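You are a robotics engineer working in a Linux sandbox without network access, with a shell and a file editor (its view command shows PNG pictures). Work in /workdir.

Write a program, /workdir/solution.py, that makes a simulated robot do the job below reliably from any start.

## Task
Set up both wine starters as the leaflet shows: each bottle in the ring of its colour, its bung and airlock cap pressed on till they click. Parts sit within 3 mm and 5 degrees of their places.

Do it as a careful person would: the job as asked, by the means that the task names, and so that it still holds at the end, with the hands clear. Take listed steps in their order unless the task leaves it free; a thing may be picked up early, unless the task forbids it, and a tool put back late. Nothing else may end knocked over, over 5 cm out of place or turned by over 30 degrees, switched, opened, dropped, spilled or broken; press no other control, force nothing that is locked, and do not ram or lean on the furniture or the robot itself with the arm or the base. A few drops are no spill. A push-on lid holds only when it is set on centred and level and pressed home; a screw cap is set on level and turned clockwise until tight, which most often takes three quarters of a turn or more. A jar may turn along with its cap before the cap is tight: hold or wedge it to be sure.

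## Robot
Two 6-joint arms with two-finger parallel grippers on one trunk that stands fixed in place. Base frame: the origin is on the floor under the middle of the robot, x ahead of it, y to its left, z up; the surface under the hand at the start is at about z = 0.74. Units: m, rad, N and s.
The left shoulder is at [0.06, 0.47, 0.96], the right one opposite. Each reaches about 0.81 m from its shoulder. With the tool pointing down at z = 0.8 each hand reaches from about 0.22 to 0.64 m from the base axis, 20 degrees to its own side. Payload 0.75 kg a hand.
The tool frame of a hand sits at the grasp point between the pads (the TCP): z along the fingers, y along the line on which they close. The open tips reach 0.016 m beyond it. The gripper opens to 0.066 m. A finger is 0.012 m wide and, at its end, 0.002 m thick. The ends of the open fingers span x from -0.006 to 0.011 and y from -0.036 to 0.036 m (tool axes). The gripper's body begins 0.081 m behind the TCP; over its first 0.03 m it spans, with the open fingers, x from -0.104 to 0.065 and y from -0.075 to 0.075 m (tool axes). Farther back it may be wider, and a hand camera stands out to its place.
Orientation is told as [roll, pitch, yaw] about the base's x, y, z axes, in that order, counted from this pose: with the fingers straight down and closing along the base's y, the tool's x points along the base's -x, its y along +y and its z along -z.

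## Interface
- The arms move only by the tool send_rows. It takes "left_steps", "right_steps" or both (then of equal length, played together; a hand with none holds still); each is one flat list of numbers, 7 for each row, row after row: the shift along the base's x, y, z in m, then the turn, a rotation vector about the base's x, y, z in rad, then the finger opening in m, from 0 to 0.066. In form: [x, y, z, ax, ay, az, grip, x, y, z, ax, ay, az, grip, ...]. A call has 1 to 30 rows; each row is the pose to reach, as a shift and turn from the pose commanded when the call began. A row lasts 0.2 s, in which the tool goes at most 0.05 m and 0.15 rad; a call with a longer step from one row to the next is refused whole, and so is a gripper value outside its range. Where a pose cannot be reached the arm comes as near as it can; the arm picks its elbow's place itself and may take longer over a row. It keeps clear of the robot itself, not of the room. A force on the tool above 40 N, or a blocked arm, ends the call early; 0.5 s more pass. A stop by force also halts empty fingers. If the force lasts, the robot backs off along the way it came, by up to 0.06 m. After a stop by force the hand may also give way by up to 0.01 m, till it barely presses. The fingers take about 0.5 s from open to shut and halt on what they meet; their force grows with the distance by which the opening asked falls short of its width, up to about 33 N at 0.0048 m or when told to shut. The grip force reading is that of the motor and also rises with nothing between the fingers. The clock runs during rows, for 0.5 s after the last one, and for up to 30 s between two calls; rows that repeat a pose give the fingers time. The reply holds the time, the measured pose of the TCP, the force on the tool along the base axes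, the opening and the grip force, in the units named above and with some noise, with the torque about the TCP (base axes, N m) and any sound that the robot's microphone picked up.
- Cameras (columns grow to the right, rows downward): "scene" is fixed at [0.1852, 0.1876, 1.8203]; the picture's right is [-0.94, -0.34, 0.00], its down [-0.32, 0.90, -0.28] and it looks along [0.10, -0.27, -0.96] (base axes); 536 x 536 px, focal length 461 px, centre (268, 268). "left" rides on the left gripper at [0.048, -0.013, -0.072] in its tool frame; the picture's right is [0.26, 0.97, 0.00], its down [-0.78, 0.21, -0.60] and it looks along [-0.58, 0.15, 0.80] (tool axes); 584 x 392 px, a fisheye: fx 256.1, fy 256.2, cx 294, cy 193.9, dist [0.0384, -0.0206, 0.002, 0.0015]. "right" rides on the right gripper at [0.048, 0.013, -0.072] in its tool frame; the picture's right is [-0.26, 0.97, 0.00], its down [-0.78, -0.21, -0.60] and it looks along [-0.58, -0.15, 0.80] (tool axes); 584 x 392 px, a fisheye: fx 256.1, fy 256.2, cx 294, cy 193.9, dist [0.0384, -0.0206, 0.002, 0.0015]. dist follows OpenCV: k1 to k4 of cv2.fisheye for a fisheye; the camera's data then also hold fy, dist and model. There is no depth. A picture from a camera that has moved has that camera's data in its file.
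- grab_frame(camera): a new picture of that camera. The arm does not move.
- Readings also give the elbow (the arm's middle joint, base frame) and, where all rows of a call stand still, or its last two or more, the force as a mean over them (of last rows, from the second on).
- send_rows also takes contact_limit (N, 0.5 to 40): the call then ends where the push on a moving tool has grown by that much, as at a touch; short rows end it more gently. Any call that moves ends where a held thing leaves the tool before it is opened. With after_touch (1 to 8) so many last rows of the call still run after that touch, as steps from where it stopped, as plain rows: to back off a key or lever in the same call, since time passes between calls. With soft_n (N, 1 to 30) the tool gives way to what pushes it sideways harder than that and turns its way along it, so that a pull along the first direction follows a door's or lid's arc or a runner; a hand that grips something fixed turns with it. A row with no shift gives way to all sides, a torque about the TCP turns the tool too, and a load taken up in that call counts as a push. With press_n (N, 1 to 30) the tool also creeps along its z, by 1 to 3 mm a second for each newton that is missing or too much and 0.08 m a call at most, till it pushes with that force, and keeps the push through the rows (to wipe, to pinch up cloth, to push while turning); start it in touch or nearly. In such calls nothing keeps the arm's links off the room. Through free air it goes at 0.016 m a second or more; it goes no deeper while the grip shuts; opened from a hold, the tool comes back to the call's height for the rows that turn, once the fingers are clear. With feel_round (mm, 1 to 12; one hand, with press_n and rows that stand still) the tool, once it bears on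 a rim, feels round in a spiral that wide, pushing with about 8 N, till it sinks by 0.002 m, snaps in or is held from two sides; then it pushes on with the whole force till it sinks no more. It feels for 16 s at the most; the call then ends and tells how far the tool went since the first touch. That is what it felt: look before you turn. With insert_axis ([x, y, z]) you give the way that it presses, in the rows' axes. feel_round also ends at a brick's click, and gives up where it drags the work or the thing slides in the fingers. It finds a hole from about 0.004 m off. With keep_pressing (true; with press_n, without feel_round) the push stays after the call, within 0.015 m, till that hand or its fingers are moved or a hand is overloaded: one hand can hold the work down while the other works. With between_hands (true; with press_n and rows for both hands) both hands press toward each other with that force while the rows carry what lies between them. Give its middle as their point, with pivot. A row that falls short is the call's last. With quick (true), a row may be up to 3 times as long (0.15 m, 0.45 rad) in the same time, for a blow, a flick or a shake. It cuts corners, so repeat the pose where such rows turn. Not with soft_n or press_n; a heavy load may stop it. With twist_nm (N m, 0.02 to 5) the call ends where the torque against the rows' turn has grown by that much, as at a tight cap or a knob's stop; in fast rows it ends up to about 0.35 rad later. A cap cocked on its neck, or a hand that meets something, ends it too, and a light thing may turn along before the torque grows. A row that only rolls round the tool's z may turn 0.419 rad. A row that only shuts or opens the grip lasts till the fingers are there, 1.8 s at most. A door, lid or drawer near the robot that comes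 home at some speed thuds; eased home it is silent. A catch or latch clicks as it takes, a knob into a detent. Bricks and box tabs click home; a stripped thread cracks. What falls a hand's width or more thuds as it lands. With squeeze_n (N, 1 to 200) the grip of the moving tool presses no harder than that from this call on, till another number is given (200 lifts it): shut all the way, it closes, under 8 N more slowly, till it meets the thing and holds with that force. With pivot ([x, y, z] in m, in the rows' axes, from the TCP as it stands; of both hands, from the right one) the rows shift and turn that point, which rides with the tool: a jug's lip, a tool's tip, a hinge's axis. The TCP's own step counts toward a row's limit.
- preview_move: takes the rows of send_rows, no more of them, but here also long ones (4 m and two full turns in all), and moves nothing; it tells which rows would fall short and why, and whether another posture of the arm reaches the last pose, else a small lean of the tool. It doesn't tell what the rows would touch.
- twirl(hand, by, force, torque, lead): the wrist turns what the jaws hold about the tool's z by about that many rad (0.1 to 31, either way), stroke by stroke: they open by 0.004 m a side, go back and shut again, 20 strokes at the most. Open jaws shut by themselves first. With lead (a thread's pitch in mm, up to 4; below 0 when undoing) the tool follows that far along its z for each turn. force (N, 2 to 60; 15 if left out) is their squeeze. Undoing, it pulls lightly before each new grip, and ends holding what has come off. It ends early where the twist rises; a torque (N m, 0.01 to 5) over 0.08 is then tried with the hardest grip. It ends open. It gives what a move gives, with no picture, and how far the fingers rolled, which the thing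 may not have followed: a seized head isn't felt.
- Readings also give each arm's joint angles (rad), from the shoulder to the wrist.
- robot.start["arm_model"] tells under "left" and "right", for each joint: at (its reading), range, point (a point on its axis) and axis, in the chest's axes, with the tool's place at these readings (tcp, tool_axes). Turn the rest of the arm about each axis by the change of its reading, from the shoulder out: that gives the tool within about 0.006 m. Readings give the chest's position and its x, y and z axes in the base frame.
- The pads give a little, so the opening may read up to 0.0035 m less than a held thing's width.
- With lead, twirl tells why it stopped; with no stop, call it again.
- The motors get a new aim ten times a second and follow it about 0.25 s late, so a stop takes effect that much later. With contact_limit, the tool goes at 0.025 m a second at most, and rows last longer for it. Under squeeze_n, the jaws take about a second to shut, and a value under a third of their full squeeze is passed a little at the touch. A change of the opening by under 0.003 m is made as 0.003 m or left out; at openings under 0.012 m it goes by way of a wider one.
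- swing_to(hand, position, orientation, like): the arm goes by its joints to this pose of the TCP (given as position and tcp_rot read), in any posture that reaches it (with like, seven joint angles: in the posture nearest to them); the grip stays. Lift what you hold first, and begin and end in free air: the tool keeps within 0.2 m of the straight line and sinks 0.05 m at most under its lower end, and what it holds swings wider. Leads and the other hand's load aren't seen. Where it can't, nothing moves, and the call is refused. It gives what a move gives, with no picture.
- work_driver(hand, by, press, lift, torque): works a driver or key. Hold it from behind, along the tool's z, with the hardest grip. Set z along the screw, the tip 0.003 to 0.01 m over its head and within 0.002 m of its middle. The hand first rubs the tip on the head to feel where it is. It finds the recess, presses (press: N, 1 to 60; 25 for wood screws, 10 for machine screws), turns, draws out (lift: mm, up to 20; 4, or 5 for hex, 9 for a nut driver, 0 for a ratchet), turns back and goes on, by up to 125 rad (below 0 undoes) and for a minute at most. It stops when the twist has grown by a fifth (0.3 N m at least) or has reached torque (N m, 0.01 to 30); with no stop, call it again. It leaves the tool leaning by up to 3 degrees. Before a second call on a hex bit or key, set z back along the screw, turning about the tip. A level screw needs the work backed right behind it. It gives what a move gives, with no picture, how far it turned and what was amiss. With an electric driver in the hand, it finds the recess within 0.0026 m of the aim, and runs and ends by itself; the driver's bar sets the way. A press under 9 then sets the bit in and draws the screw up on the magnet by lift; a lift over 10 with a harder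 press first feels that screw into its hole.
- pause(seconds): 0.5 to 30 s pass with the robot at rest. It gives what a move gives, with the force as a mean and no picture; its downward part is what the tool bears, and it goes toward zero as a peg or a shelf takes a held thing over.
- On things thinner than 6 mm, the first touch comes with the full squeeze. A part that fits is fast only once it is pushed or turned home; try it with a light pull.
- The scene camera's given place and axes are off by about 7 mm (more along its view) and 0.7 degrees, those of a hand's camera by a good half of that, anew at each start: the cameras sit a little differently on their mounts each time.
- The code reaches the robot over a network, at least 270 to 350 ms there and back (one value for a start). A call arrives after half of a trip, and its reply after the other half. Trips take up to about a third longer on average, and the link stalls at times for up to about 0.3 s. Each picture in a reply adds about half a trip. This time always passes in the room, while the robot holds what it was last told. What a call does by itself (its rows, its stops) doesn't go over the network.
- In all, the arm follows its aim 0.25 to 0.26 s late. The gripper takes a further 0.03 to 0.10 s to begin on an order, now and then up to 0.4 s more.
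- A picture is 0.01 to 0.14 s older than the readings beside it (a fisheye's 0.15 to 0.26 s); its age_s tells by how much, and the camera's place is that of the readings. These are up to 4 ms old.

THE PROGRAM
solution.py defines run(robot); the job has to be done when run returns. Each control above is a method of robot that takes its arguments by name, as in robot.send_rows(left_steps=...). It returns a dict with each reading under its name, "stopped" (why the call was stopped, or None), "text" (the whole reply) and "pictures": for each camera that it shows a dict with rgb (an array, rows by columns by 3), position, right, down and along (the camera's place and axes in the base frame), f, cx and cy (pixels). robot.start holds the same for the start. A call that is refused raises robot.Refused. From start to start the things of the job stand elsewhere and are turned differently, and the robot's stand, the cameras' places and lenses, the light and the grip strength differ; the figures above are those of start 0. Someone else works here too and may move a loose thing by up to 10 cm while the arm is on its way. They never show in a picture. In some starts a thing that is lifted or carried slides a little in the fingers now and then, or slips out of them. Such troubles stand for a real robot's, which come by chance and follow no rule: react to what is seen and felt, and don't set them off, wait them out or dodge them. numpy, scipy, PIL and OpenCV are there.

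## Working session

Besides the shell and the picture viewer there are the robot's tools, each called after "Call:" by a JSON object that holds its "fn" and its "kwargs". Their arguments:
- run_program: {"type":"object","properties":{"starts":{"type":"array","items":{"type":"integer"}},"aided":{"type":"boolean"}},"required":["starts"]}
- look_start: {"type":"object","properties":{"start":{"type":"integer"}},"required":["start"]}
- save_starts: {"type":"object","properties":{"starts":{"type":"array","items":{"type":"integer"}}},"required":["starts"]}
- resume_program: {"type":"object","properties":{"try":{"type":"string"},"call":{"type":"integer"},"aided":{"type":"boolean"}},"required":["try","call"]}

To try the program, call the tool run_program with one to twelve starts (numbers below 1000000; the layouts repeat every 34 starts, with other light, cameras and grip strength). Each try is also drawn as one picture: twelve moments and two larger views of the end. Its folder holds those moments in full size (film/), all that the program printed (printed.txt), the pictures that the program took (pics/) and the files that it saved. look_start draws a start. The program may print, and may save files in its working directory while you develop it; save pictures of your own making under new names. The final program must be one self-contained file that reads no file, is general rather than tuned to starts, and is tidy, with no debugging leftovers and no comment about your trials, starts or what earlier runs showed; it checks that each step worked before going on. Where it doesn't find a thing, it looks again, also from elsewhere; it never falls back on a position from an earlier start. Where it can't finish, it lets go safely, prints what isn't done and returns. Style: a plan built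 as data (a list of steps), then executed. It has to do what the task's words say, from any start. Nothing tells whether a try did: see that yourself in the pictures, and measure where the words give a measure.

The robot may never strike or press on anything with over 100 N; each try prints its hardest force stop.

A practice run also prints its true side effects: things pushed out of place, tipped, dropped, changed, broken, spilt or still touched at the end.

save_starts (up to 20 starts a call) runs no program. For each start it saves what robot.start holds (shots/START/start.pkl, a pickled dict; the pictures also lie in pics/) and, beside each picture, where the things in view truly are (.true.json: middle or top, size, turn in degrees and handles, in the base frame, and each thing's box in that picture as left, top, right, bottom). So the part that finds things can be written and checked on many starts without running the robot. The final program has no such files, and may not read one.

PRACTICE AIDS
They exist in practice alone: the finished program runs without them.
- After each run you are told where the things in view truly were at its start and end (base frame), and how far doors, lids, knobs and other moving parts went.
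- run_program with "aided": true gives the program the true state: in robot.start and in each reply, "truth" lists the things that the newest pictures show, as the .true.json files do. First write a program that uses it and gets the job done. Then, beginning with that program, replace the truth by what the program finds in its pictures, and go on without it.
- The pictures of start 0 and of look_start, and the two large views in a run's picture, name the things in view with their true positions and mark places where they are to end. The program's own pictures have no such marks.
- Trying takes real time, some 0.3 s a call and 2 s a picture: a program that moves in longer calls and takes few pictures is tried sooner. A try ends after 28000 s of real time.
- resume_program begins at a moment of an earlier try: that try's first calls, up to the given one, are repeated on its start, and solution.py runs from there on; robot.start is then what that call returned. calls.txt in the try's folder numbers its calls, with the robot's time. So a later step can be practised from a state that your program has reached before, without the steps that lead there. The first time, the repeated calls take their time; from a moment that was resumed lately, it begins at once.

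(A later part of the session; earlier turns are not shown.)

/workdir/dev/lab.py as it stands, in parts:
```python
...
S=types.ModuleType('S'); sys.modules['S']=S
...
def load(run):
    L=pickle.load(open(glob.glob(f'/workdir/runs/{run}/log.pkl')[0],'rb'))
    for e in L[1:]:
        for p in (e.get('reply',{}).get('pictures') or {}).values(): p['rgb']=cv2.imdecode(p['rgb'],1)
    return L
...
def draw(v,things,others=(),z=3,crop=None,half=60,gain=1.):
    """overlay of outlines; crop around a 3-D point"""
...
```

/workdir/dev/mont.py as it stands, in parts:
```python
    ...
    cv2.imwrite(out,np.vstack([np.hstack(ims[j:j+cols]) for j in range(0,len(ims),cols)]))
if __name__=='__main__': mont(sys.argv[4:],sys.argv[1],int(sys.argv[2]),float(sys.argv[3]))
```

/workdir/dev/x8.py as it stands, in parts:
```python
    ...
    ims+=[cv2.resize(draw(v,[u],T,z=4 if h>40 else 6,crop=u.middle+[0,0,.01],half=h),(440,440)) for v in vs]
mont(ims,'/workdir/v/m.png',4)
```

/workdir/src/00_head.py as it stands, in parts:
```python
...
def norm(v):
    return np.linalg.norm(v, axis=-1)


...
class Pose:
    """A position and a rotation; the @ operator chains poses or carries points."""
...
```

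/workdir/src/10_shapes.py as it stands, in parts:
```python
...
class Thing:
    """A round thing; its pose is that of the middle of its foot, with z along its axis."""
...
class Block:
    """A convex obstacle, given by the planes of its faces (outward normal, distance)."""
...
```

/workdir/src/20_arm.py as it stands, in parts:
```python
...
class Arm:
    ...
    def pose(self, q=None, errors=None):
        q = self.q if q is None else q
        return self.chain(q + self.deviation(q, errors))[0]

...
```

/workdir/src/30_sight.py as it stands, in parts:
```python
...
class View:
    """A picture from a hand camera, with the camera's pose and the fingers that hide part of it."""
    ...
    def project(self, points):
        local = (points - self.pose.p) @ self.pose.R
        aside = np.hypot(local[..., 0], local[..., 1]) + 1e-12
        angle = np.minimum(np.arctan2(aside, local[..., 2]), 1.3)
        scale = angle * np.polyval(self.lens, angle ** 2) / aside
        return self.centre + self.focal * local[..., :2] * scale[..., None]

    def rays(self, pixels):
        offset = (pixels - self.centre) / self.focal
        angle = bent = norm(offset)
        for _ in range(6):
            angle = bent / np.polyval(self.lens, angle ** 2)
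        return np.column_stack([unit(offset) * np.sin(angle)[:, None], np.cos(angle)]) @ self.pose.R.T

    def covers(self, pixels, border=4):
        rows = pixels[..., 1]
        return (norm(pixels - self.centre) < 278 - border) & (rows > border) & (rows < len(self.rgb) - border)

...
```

```bash
cd /workdir; cat runs/014_start1/trace.txt | cut -c1-220
```

```text
[0 0s]   rise
[4 7s] survey
[54 96s] stock purple ring[547,33,754] yellow ring[498,-99,756] plum bottle[423,267,739] apple bottle[503,403,740] bung[331,205,741] bung[440,169,738] airlock[403,-282,740] bell[269,-78,741] bell[288,-17,740] cap[635,-30
[54 96s]   choose
[54 96s] PICK plum bottle left cost 0.1 pitch 27 [422.9 266.8 738.9]
[58 119s]     fit 0 plum bottle:1.9
[58 119s]   found [420.7 269.8 742. ] tilt1.2
[61 123s]     fit 1 plum bottle:1.6
[61 123s]   found [422.  268.4 741.2] tilt0.7
[64 128s]     fit 2 plum bottle:1.5
[64 128s]   found [422.6 267.4 740.8] tilt0.4
[65 130s]       step miss [ 0.9  0.3 -0.1]
[68 132s]     fit 3 plum bottle:1.6
[68 132s]   hold pad-on-part h137.6 r0.4 tilt0.6 gap38.0
[71 137s]     fit 4 plum bottle:1.5
[71 137s]   hold pad-on-part h137.5 r0.6 tilt1.1 gap38.0
[71 137s]   seat
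[73 145s]   watch
[74 150s]   approach
[74 150s]   before  [ 0.5 -0.9 53.2] ang0.2
[77 152s]     fit 5 plum bottle:1.2/1.6 purple ring:0.1/1.5
[77 152s]   measure [ 3.  -0.  54.1] ang1.1 pad-on-part h137.9 r1.2 tilt1.4 gap38.0 seat tilt0.4 offset [-1.4 -3.   0.7]
[78 155s]   before  [ 2.2 -1.6 35.2] ang0.9
[81 156s]     fit 6 plum bottle:1.4/1.3 purple ring:0.8/1.3
[81 156s]   measure [ 2.5 -3.7 33.6] ang0.6 pad-on-part h137.8 r0.8 tilt0.8 gap38.0 seat tilt0.4 offset [ 0.6 -2.6  3.4]
[81 156s]   enter
[82 159s]       step [ 1.4  0.5 25.5] ang0.1 load 4 force [ 2.6 -3.4 -0.2]
[83 160s]       step [ 1.  -0.5 23.6] ang0.1 load 4 force [ 1.4 -0.8 -0.8]
[83 160s]   before  [ 1.  -0.5 23.6] ang0.1
[86 162s]     fit 7 plum bottle:1.6/0.9 purple ring:1.2/1.1
[86 162s]   measure [ 0.5 -0.7 23.4] ang0.1 pad-on-part h137.8 r0.7 tilt0.5 gap38.0 seat tilt0.5 offset [ 0.3 -2.9  3. ]
[87 164s]       step [ 0.5  0.7 21.6] ang0.3 load 4 force [ 3.7 -1.4 -0.7]
[88 165s]       step [-2.1 -0.7 14.8] ang0.7 load 4 force [-9.6  9.2 -3.2]
[88 165s]   lower
[89 166s]       step [-0.9  1.8  8.7] ang1.1 load 4 force [-15.4  11.8  -5.4]
[90 168s]       step [ 1.8 -0.8  7.1] ang0.5 load 4 force [-7.7  7.2 -2.4]
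[91 169s]       step [ 1.2 -0.8  3.6] ang0.7 load 4 force [-3.8  3.2 -1.7]
[91 169s]   press
[92 170s]       step [-2.1  2.   3.1] ang1.4 load 1 force [ 4.2 -2.8 -3.3]
[93 172s]       step [-0.9  1.7  1.9] ang1.3 load -2 force [-3.   2.9  2.3]
[94 173s]   before  [-2.7  3.1  0.5] ang1.8
[97 174s]     fit 8 plum bottle:1.5/1.5 purple ring:1.4/1.1
[97 174s]   measure [-0.7  2.6 -2.4] ang0.6 pad-on-part h137.8 r0.7 tilt1.1 gap38.0 seat tilt0.4 offset [-0.3 -0.2  3.2]
[97 174s]   let_go
[104 189s]   choose
[104 189s] PICK apple bottle left cost 0.3 pitch 44 [503.1 402.5 739.5]
[108 197s]     fit 9 apple bottle:2.3
[108 197s]   found [504.4 404.3 740.3] tilt0.3
[111 202s]     fit 10 apple bottle:2.1
[111 202s]   found [504.4 404.5 741.9] tilt0.7
[114 206s]     fit 11 apple bottle:1.9
[114 206s]   found [503.6 403.6 740.5] tilt0.4
[115 208s]       step miss [-0.7  1.5 -0.8]
[116 209s]       step miss [-0.1  0.8  1.2]
[119 212s]     fit 12 apple bottle:2.6
[119 212s]   hold pad-on-part h136.6 r0.5 tilt0.7 gap38.0
[122 216s]     fit 13 apple bottle:2.6
[122 216s]   hold pad-on-part h136.6 r0.6 tilt1.3 gap38.0
[122 216s]   seat
[126 233s]   watch
[127 239s]   approach
[127 239s]   before  [ 1.3 -0.4 50.7] ang0.3
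[130 241s]     fit 14 apple bottle:2.4/2.1 yellow ring:0.0/1.7
[130 241s]   measure [ 4.6  1.8 53.3] ang0.6 pad-on-part h136.9 r0.4 tilt0.4 gap38.0 seat tilt0.2 offset [ 0.6 -3.3  0.3]
[131 244s]   before  [ 0.7  1.3 24. ] ang0.5
[134 246s]     fit 15 apple bottle:2.3/1.9 yellow ring:0.0/1.6
[134 246s]   measure [ 0.9 -0.2 24.4] ang0.6 pad-on-part h136.7 r0.5 tilt0.1 gap38.0 seat tilt0.5 offset [ 1.6 -3.9  0.6]
[134 246s]   enter
[134 246s]   before  [ 0.9 -0.2 24.4] ang0.6
[137 248s]     fit 16 apple bottle:2.3/1.8 yellow ring:0.0/1.6
[137 248s]   measure [ 0.8 -0.6 25. ] ang0.6 pad-on-part h136.6 r0.6 tilt0.1 gap38.0 seat tilt0.6 offset [ 1.9 -4.2  0.8]
[138 251s]       step [-0.9 -2.8 25.1] ang0.7 load 4 force [-2.2  2.1 -2. ]
[139 252s]       step [ 1.5  0.5 22.9] ang0.7 load 4 force [ 0.3 -0.7 -1.5]
[140 253s]       step [-0.5  0.4 21.3] ang0.9 load 4 force [-8.2 12.8 -3.6]
[141 255s]       step [ 1.5 -1.4 17.5] ang0.6 load 4 force [ 4.4 -4.9 -2. ]
[142 256s]       step [ 0.5 -0.3 15.2] ang0.9 load 4 force [ 0.5 -1.2 -2.2]
[143 257s]       step [ 0.5 -0.5 14. ] ang0.9 load 4 force [-0.4  0.6 -0.2]
[143 257s]   lower
[144 258s]       step [ 0.9  1.2 10.9] ang1.2 load 4 force [-10.4  14.8  -2.7]
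[145 260s]       step [ 1.6  1.6 10.2] ang1.2 load 4 force [-7.  11.9 -1.6]
[146 261s]       step [ 4.  -0.1 10.1] ang0.7 load 4 force [ 1.9 -0.9  2.3]
[147 262s]       step [4.1 0.3 8.4] ang0.7 load 4 force [ 6.9 -7.3  2.3]
[148 263s]       step [ 1.1  3.4 -0.6] ang1.7 load 4 force [-0.8  4.6 -2. ]
[148 263s]   press
[149 265s]       step [1.7 1.8 0.9] ang1.3 load 1 force [ 3.6 -2.   3.2]
[150 266s]       step [2.  1.2 3.6] ang1.1 load -2 force [ 5.6 -5.3  3.4]
[151 267s]   before  [1.1 2.  1.6] ang1.4
[154 268s]     fit 17 apple bottle:2.2/2.1 yellow ring:0.6/1.6
[154 268s]   measure [-0.4  0.9 -2.4] ang1.3 pad-on-part h136.6 r0.5 tilt0.7 gap37.8 seat tilt0.8 offset [1.7 0.8 2.6]
[154 268s]   let_go
[161 284s]   choose
[161 284s] PICK bung left cost 0.3 pitch 35 [330.9 205.3 741.3]
[166 295s]     fit 18 bung:1.6
[166 295s]   found [336.5 206.  742.3] tilt0.6
[169 299s]     fit 19 bung:1.5
[169 299s]   found [336.  205.4 742. ] tilt0.5
[172 303s]     fit 20 bung:1.5
[172 303s]   found [334.8 205.  741.1] tilt0.6
[173 305s]       step miss [ 0.2  0.6 -1.4]
[174 306s]       step miss [-0.3 -0.5  0.6]
[177 309s]     fit 21 bung:1.1
[177 309s]   hold pad-on-part h28.3 r7.4 tilt1.1 gap30.7
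[180 314s]     fit 22 bung:1.1
[180 314s]   hold pad-on-part h28.2 r7.2 tilt1.3 gap30.7
[180 314s]   seat
[183 329s]   watch
[184 334s]   approach
[184 334s]   before  [ -0.1   0.3 190.8] ang0.2
[187 335s]     fit 23 bung:0.9/1.1 plum bottle:2.2/2.0
[187 335s]   measure [ -2.8   2.1 195.7] ang2.2 pad-on-part h26.7 r3.9 tilt2.1 gap30.7 seat tilt0.2 offset [-2.8 -1.8  3.1]
[188 339s]   before  [  0.6  -1.2 174. ] ang0.3
[191 340s]     fit 24 bung:0.6/1.3 plum bottle:2.0/2.1
[191 340s]   measure [ -0.   -0.6 174.2] ang1.0 pad-on-part h26.6 r3.5 tilt1.2 gap30.7 seat tilt0.2 offset [-2.6 -1.3  2.2]
[191 340s]   enter
[192 344s]       step [  0.4   0.3 163.3] ang0.3 load 0 force [-0.4  1.   3.7]
[192 344s]   before  [  0.4   0.3 163.3] ang0.3
[195 345s]     fit 25 bung:1.4/1.9 plum bottle:1.9/2.3
[195 345s]   measure [ -0.8   0.8 163.2] ang1.5 pad-on-part h26.1 r1.8 tilt1.0 gap36.3 seat tilt0.7 offset [-1.4 -0.2  1.8]
[196 347s]       step [  0.1   1.1 160.7] ang1.2 load 0 force [-12.7  10.1  -2. ]
[197 349s]       step [ -0.7  -0.2 161.1] ang1.2 load 0 force [-9.9  9.  -0.8]
[198 350s]       step [ -0.6  -0.3 161.1] ang1.3 load 0 force [-10.    8.4  -1.4]
[199 351s]       step [ -0.2   0.  160.3] ang1.2 load 0 force [-9.1  6.5 -1.4]
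[200 352s]       step [  0.4   0.2 161.8] ang1.2 load 0 force [-8.4  7.  -3.2]
[201 354s]       step [  0.7  -0.3 162.3] ang1.3 load 0 force [-5.6  4.4  0.3]
[202 355s]       step [ -0.2   0.6 159.3] ang0.7 load 0 force [-3.5  2.3  1.1]
[203 356s]       step [  1.4  -1.3 163.1] ang1.3 load 0 force [ 0.2 -1.3  0.1]
[204 357s]       step [  0.5   0.3 155.5] ang0.3 load 0 force [0.4 0.  2.2]
[205 358s]       step [  0.2   0.2 154.4] ang0.2 load 0 force [-6.8  7.2  0.8]
[205 358s]   lower
[206 360s]       step [  0.4  -0.  153.2] ang0.2 load 0 force [-7.   5.4  3.8]
[207 361s]       step [  0.9  -0.6 153.1] ang0.3 load 0 force [-0.7  0.3  7. ]
[208 362s]       step [  0.6   0.  152.5] ang0.2 load 0 force [-4.6  4.5  6. ]
[209 364s]       step [  0.5   0.1 150.8] ang0.1 load 0 force [-3.2  3.7  6.1]
[210 365s]       step [  1.   -0.3 149.8] ang0.2 load 0 force [ 1.5 -1.1  7.8]
[211 366s]       step [  0.5  -0.1 147.4] ang0.1 load 0 force [-8.   6.9  4.9]
[212 367s]       step [  0.5  -0.2 147.4] ang0.0 load 0 force [-5.8  6.2  9.3]
[213 368s]       step [  0.7  -0.3 147.4] ang0.1 load 0 force [-0.2  0.2  9.6]
[213 368s]   press
[214 370s]       step [  1.1  -0.7 149.8] ang0.4 load -3 force [ 9.1 -7.7  9.4]
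[215 371s]       step [  1.3  -0.8 152.4] ang0.7 load -6 force [10.3 -8.3 10.7]
[216 372s]       step [  0.8  -0.5 154.7] ang0.7 load -9 force [ 12.4 -10.2  13.7]
[217 373s]       step [  0.8  -0.5 157. ] ang0.9 load -12 force [ 5.  -3.4 14.8]
[218 375s]       step [  0.3   0.5 158.1] ang0.8 load -15 force [11.1 -8.6 17.1]
[219 376s]    !! {'heard': 'snap'}
[219 376s]       step [ -0.4   0.9 159. ] ang0.6 load -18 force [ 4.5 -2.  20.8]
[220 377s]       step [  0.8   0.1 160. ] ang0.8 load -21 force [-6.6  6.2 22.2]
[221 378s]       step [  0.3   1.1 162. ] ang0.5 load -24 force [ 1.1  0.2 22.6]
[222 380s]       step [  0.7   0.9 164.3] ang0.4 load -27 force [-10.9  10.7  24.2]
[223 381s]       step [  0.7   0.8 166.8] ang0.5 load -30 force [-7.2  7.  26.5]
[224 382s]       step [  1.1   0.6 169.1] ang0.7 load -33 force [ 0.9  0.8 30.7]
[225 384s]   before  [ -5.5   5.8 142.5] ang2.4
[228 385s]     fit 26 bung:1.1/1.1 plum bottle:1.4/2.3
[228 385s]   measure [  0.2  -0.2 142.8] ang1.8 pad-on-part h25.7 r2.2 tilt2.2 gap36.3 seat tilt0.4 offset [-2.6 -1.3  0.8]
[228 385s]   let_go
[235 400s]   choose
[235 400s] PICK bung left cost 0.4 pitch 44 [439.5 168.7 738.4]
[239 408s]     fit 27 bung:1.5
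[239 408s]   found [442.8 170.2 741.2] tilt1.0
[242 413s]     fit 28 bung:1.6
[242 413s]   found [441.9 169.2 740.9] tilt0.5
[245 417s]     fit 29 bung:1.4
[245 417s]   found [441.3 168.1 740.7] tilt0.4
[246 418s]       step miss [-0.2  0.7 -1. ]
[249 422s]     fit 30 bung:1.0
[249 422s]   hold pad-on-part h28.8 r5.9 tilt1.3 gap31.5
[252 426s]     fit 31 bung:1.1
[252 426s]   hold pad-on-part h28.9 r6.0 tilt1.4 gap31.3
[252 426s]   seat
[255 439s]   watch
[256 444s]   approach
[256 444s]   before  [ -1.2  -1.  191.9] ang0.3
[259 446s]     fit 32 bung:0.9/1.5 apple bottle:2.2/1.8
[259 446s]   measure [ -8.4   3.7 197.2] ang1.8 pad-on-part h27.3 r1.8 tilt1.8 gap31.3 seat tilt0.0 offset [-2.1  0.6  4.3]
[260 449s]   before  [ -0.4   0.  175.6] ang0.3
[263 450s]     fit 33 bung:0.8/1.5 apple bottle:1.9/1.8
[263 450s]   measure [  0.1   0.9 175.4] ang1.0 pad-on-part h27.3 r2.0 tilt1.0 gap31.3 seat tilt0.1 offset [-1.7 -0.4  4. ]
[263 450s]   enter
[264 453s]       step [  0.6   0.3 163.2] ang0.5 load 0 force [-1.   2.5  2.3]
[264 453s]   before  [  0.6   0.3 163.2] ang0.5
[267 455s]     fit 34 bung:1.2/1.6 apple bottle:1.9/2.2
[267 455s]   measure [ -0.2   0.7 161.9] ang0.5 pad-on-part h26.9 r1.0 tilt0.4 gap37.2 seat tilt0.2 offset [0.6 0.8 4.8]
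[268 457s]       step [  0.6  -0.2 159.1] ang0.7 load 0 force [-8.4 11.2 -0.3]
[269 458s]       step [ -0.2   0.7 153.7] ang0.1 load 0 force [-9.4 11.9  0.4]
[269 458s]   lower
[270 460s]       step [  0.6  -1.4 153.6] ang0.7 load 0 force [-2.1  3.7  2.9]
[271 461s]       step [  1.2  -1.3 152. ] ang0.9 load 0 force [  7.9 -10.    6.5]
[272 462s]       step [  0.1   0.1 149.1] ang0.4 load 0 force [-4.   5.1  4.4]
[273 463s]       step [  1.1  -0.7 149. ] ang0.7 load 0 force [ 2.8 -2.9  6.4]
[274 465s]       step [  0.1  -0.2 148.1] ang0.3 load 0 force [-1.3  0.9  6.9]
[275 466s]       step [  0.   -0.2 148.1] ang0.3 load 0 force [-10.3  12.6   5.4]
[276 467s]       step [  0.3  -0.5 148.1] ang0.3 load 0 force [-10.9  15.4   5.1]
[277 468s]       step [  0.6  -0.5 148.2] ang0.4 load 0 force [-1.   0.   8.3]
[277 468s]   press
[278 470s]       step [  0.9  -0.7 150.8] ang0.6 load -3 force [  8.1 -11.3   7. ]
[279 471s]       step [  0.4  -0.2 153.8] ang0.7 load -6 force [ 5.1 -6.6  7.7]
[280 472s]       step [  0.3  -0.2 156.5] ang0.9 load -9 force [ 10.2 -15.1  12.4]
[281 473s]       step [ -0.   -0.1 158.8] ang0.8 load -12 force [ 6.4 -8.4 14. ]
[282 475s]       step [  0.    0.2 161.1] ang0.9 load -15 force [-4.2  4.6 14.4]
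[283 476s]       step [ -0.3   0.9 163.5] ang0.7 load -18 force [ 0.7 -0.3 17.7]
[284 477s]    !! {'heard': 'snap'}
[284 477s]       step [ -0.9   0.3 162.3] ang0.5 load -21 force [-11.2  13.7  19.7]
[285 478s]       step [ -0.2  -0.5 165.3] ang0.8 load -24 force [-1.3  2.6 27.3]
[286 480s]       step [ -0.1  -0.2 167.8] ang0.7 load -27 force [-1.8  4.7 25.6]
[287 481s]    !! {'stopped': 'stopped in row 2 (left hand): the force on the tool passed its limit at 40 N (the readings are from after the stop); the commanded pose is now the measured one', 'stopped in row 2 (left hand
[287 481s] TROUBLE in step : the left arm stopped: stopped in row 2 (left hand): the force on the tool passed its limit at 40 N (the readings are from after the stop); the commanded pose is now the measured one
[287 481s] end; cpu 27
```

View /workdir/runs/014_start1/film.png

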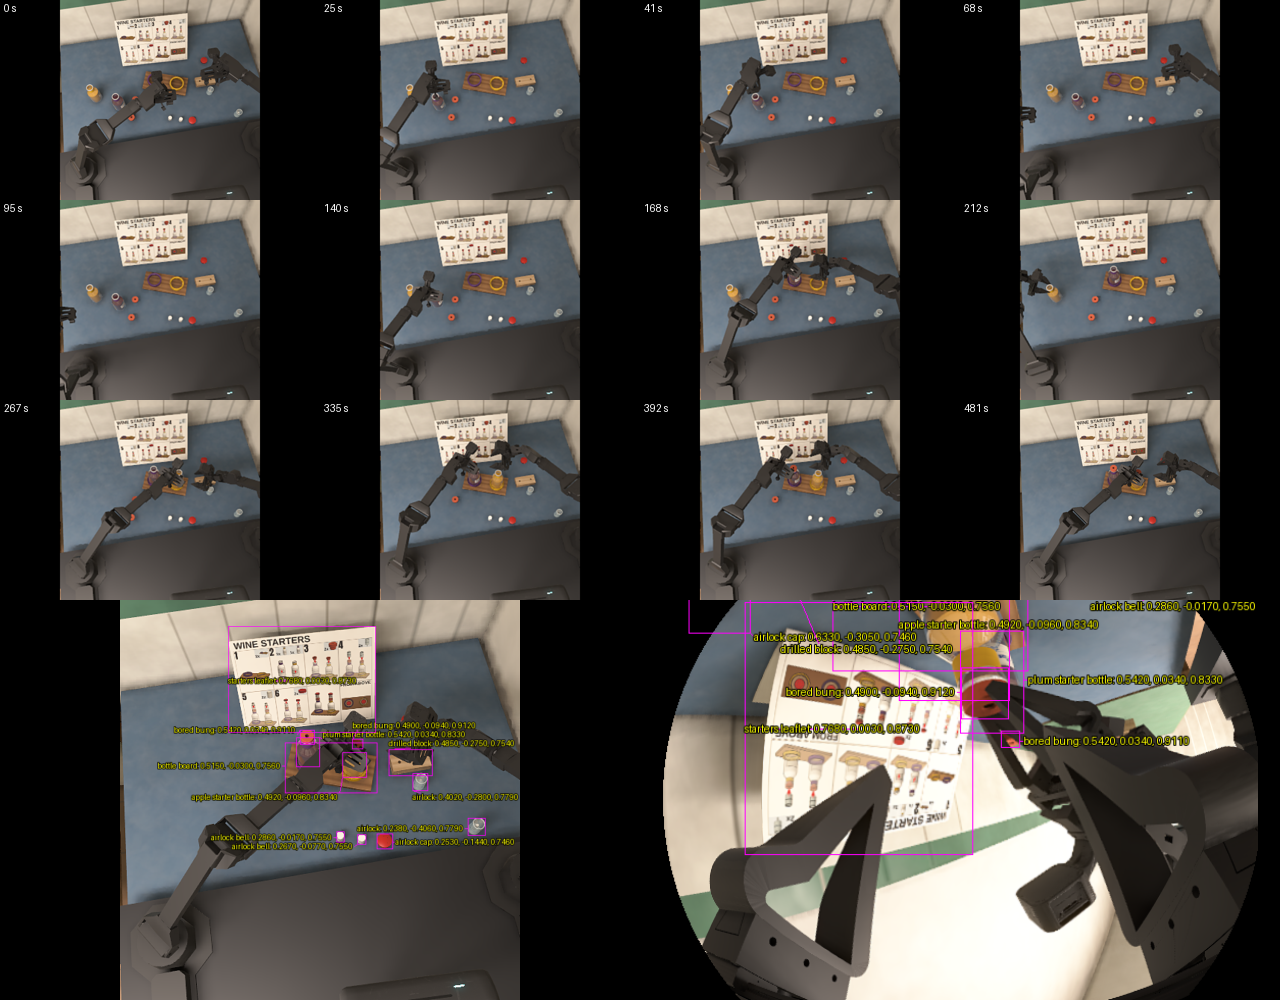

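```bash
cd /workdir/dev; cat mont.py; cat > fv.py <<'EOF'
"""fv.py run fit-numbers... : overlays of recorded fits"""
from lab import *
class A: pass
def rebuild(L,i):
    F=L[0]['fits'][i]; mk=lambda t:S.Thing(t[0],S.Pose(t[1],t[2])); T=list(map(mk,F['things'])); O=list(map(mk,F['others'])); V=[]
    for idx,p,R,fb,bal in F['views']:
        e=L[idx]; pic=e['reply']['pictures'][e['kw']['camera']]
        if pic['rgb'].ndim<3: pic['rgb']=cv2.imdecode(pic['rgb'],1)
        v=S.View.__new__(S.View); v.arm=A(); v.arm.balance=bal; v.focal=np.array([pic['f'],pic['fy']]); v.centre=np.array([pic['cx'],pic['cy']]); v.lens=np.r_[pic['dist'][::-1],1]
        v.raw=pic['rgb']; v.rgb=cv2.GaussianBlur(np.asarray(pic['rgb'],np.float32)/255,(0,0),.7); v.pose=S.Pose(p,R); v.fingers=[S.Block(S.Pose(a,b),c) for a,b,c in fb]; v.truth=e['reply'].get('truth'); v.index=idx; V.append(v)
    return T,O,V
def rawload(run): return pickle.load(open(glob.glob(f'/workdir/runs/{run}*/log.pkl')[0],'rb'))
def tile(v,T,O,size=400,plain=False,zoom=1.):
    pts=np.vstack([t.pose@t.surface for t in T]); px=v.project(pts); ok=v.covers(px); 
    if ok.sum()>3: px=px[ok]
    c=(px.max(0)+px.min(0))/2; half=int(max((px.max(0)-px.min(0)).max()/2/zoom+12,25)); z=size/(2*half)
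    ray=v.rays(c[None])[0]
    im=draw(v,[] if plain else T,O+T,z=z,crop=v.pose.p+.1*ray,half=half); im=cv2.resize(im,(size,size))
    if v.pose.R[2,1]>0: im=np.ascontiguousarray(im[::-1,::-1])
    return im
if __name__=='__main__':
    L=rawload(sys.argv[1]); ims=[]
    for a in sys.argv[2:]:
        plain='p' in a; top='t' in a; i=int(a.strip('pt')); T,O,V=rebuild(L,i)
        for v in V:
            im=tile(v,T,O,plain=plain) if not top else None
            if top:
                im=tile(v,T[:1],O+T[1:],plain=plain,zoom=.6) if plain else None
                if im is None:
                    pts=T[0].pose.p; half=int(np.clip(0.045/S.norm(pts-v.pose.p)*256,25,150)); im=cv2.resize(draw(v,T,O+T,z=200/half,crop=pts,half=half),(400,400))
                    if v.pose.R[2,1]>0: im=np.ascontiguousarray(im[::-1,::-1])
            cv2.putText(im,f'{a} #{v.index}',(4,16),0,.55,(255,255,0),1); ims.append(im)
    n=4 if len(ims)>6 else min(3,len(ims)); ims+=[0*ims[0]]*(-len(ims)%n)
    cv2.imwrite('/workdir/v/m.png',np.vstack([np.hstack(ims[i:i+n]) for i in range(0,len(ims),n)]))
EOF
python3 fv.py 014 20 21 21p 22p 24t 25t 26t 24pt
```

```text
import sys,cv2,numpy as np
def mont(files,out,cols=3,scale=1.0):
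    ims=[]
    for f in files:
        im=cv2.imread(f) if isinstance(f,str) else f
        if isinstance(f,str): cv2.putText(im,f.split('/')[-1][:-4],(4,14),0,.5,(0,255,255),1)
        if scale!=1: im=cv2.resize(im,None,fx=scale,fy=scale,interpolation=cv2.INTER_CUBIC if scale>1 else cv2.INTER_AREA)
        ims.append(im)
    H=max(i.shape[0] for i in ims);W=max(i.shape[1] for i in ims)
    ims=[cv2.copyMakeBorder(i,0,H-i.shape[0],0,W-i.shape[1],0) for i in ims]
    while len(ims)%cols: ims.append(np.zeros_like(ims[0]))
    cv2.imwrite(out,np.vstack([np.hstack(ims[j:j+cols]) for j in range(0,len(ims),cols)]))
if __name__=='__main__': mont(sys.argv[4:],sys.argv[1],int(sys.argv[2]),float(sys.argv[3]))
```

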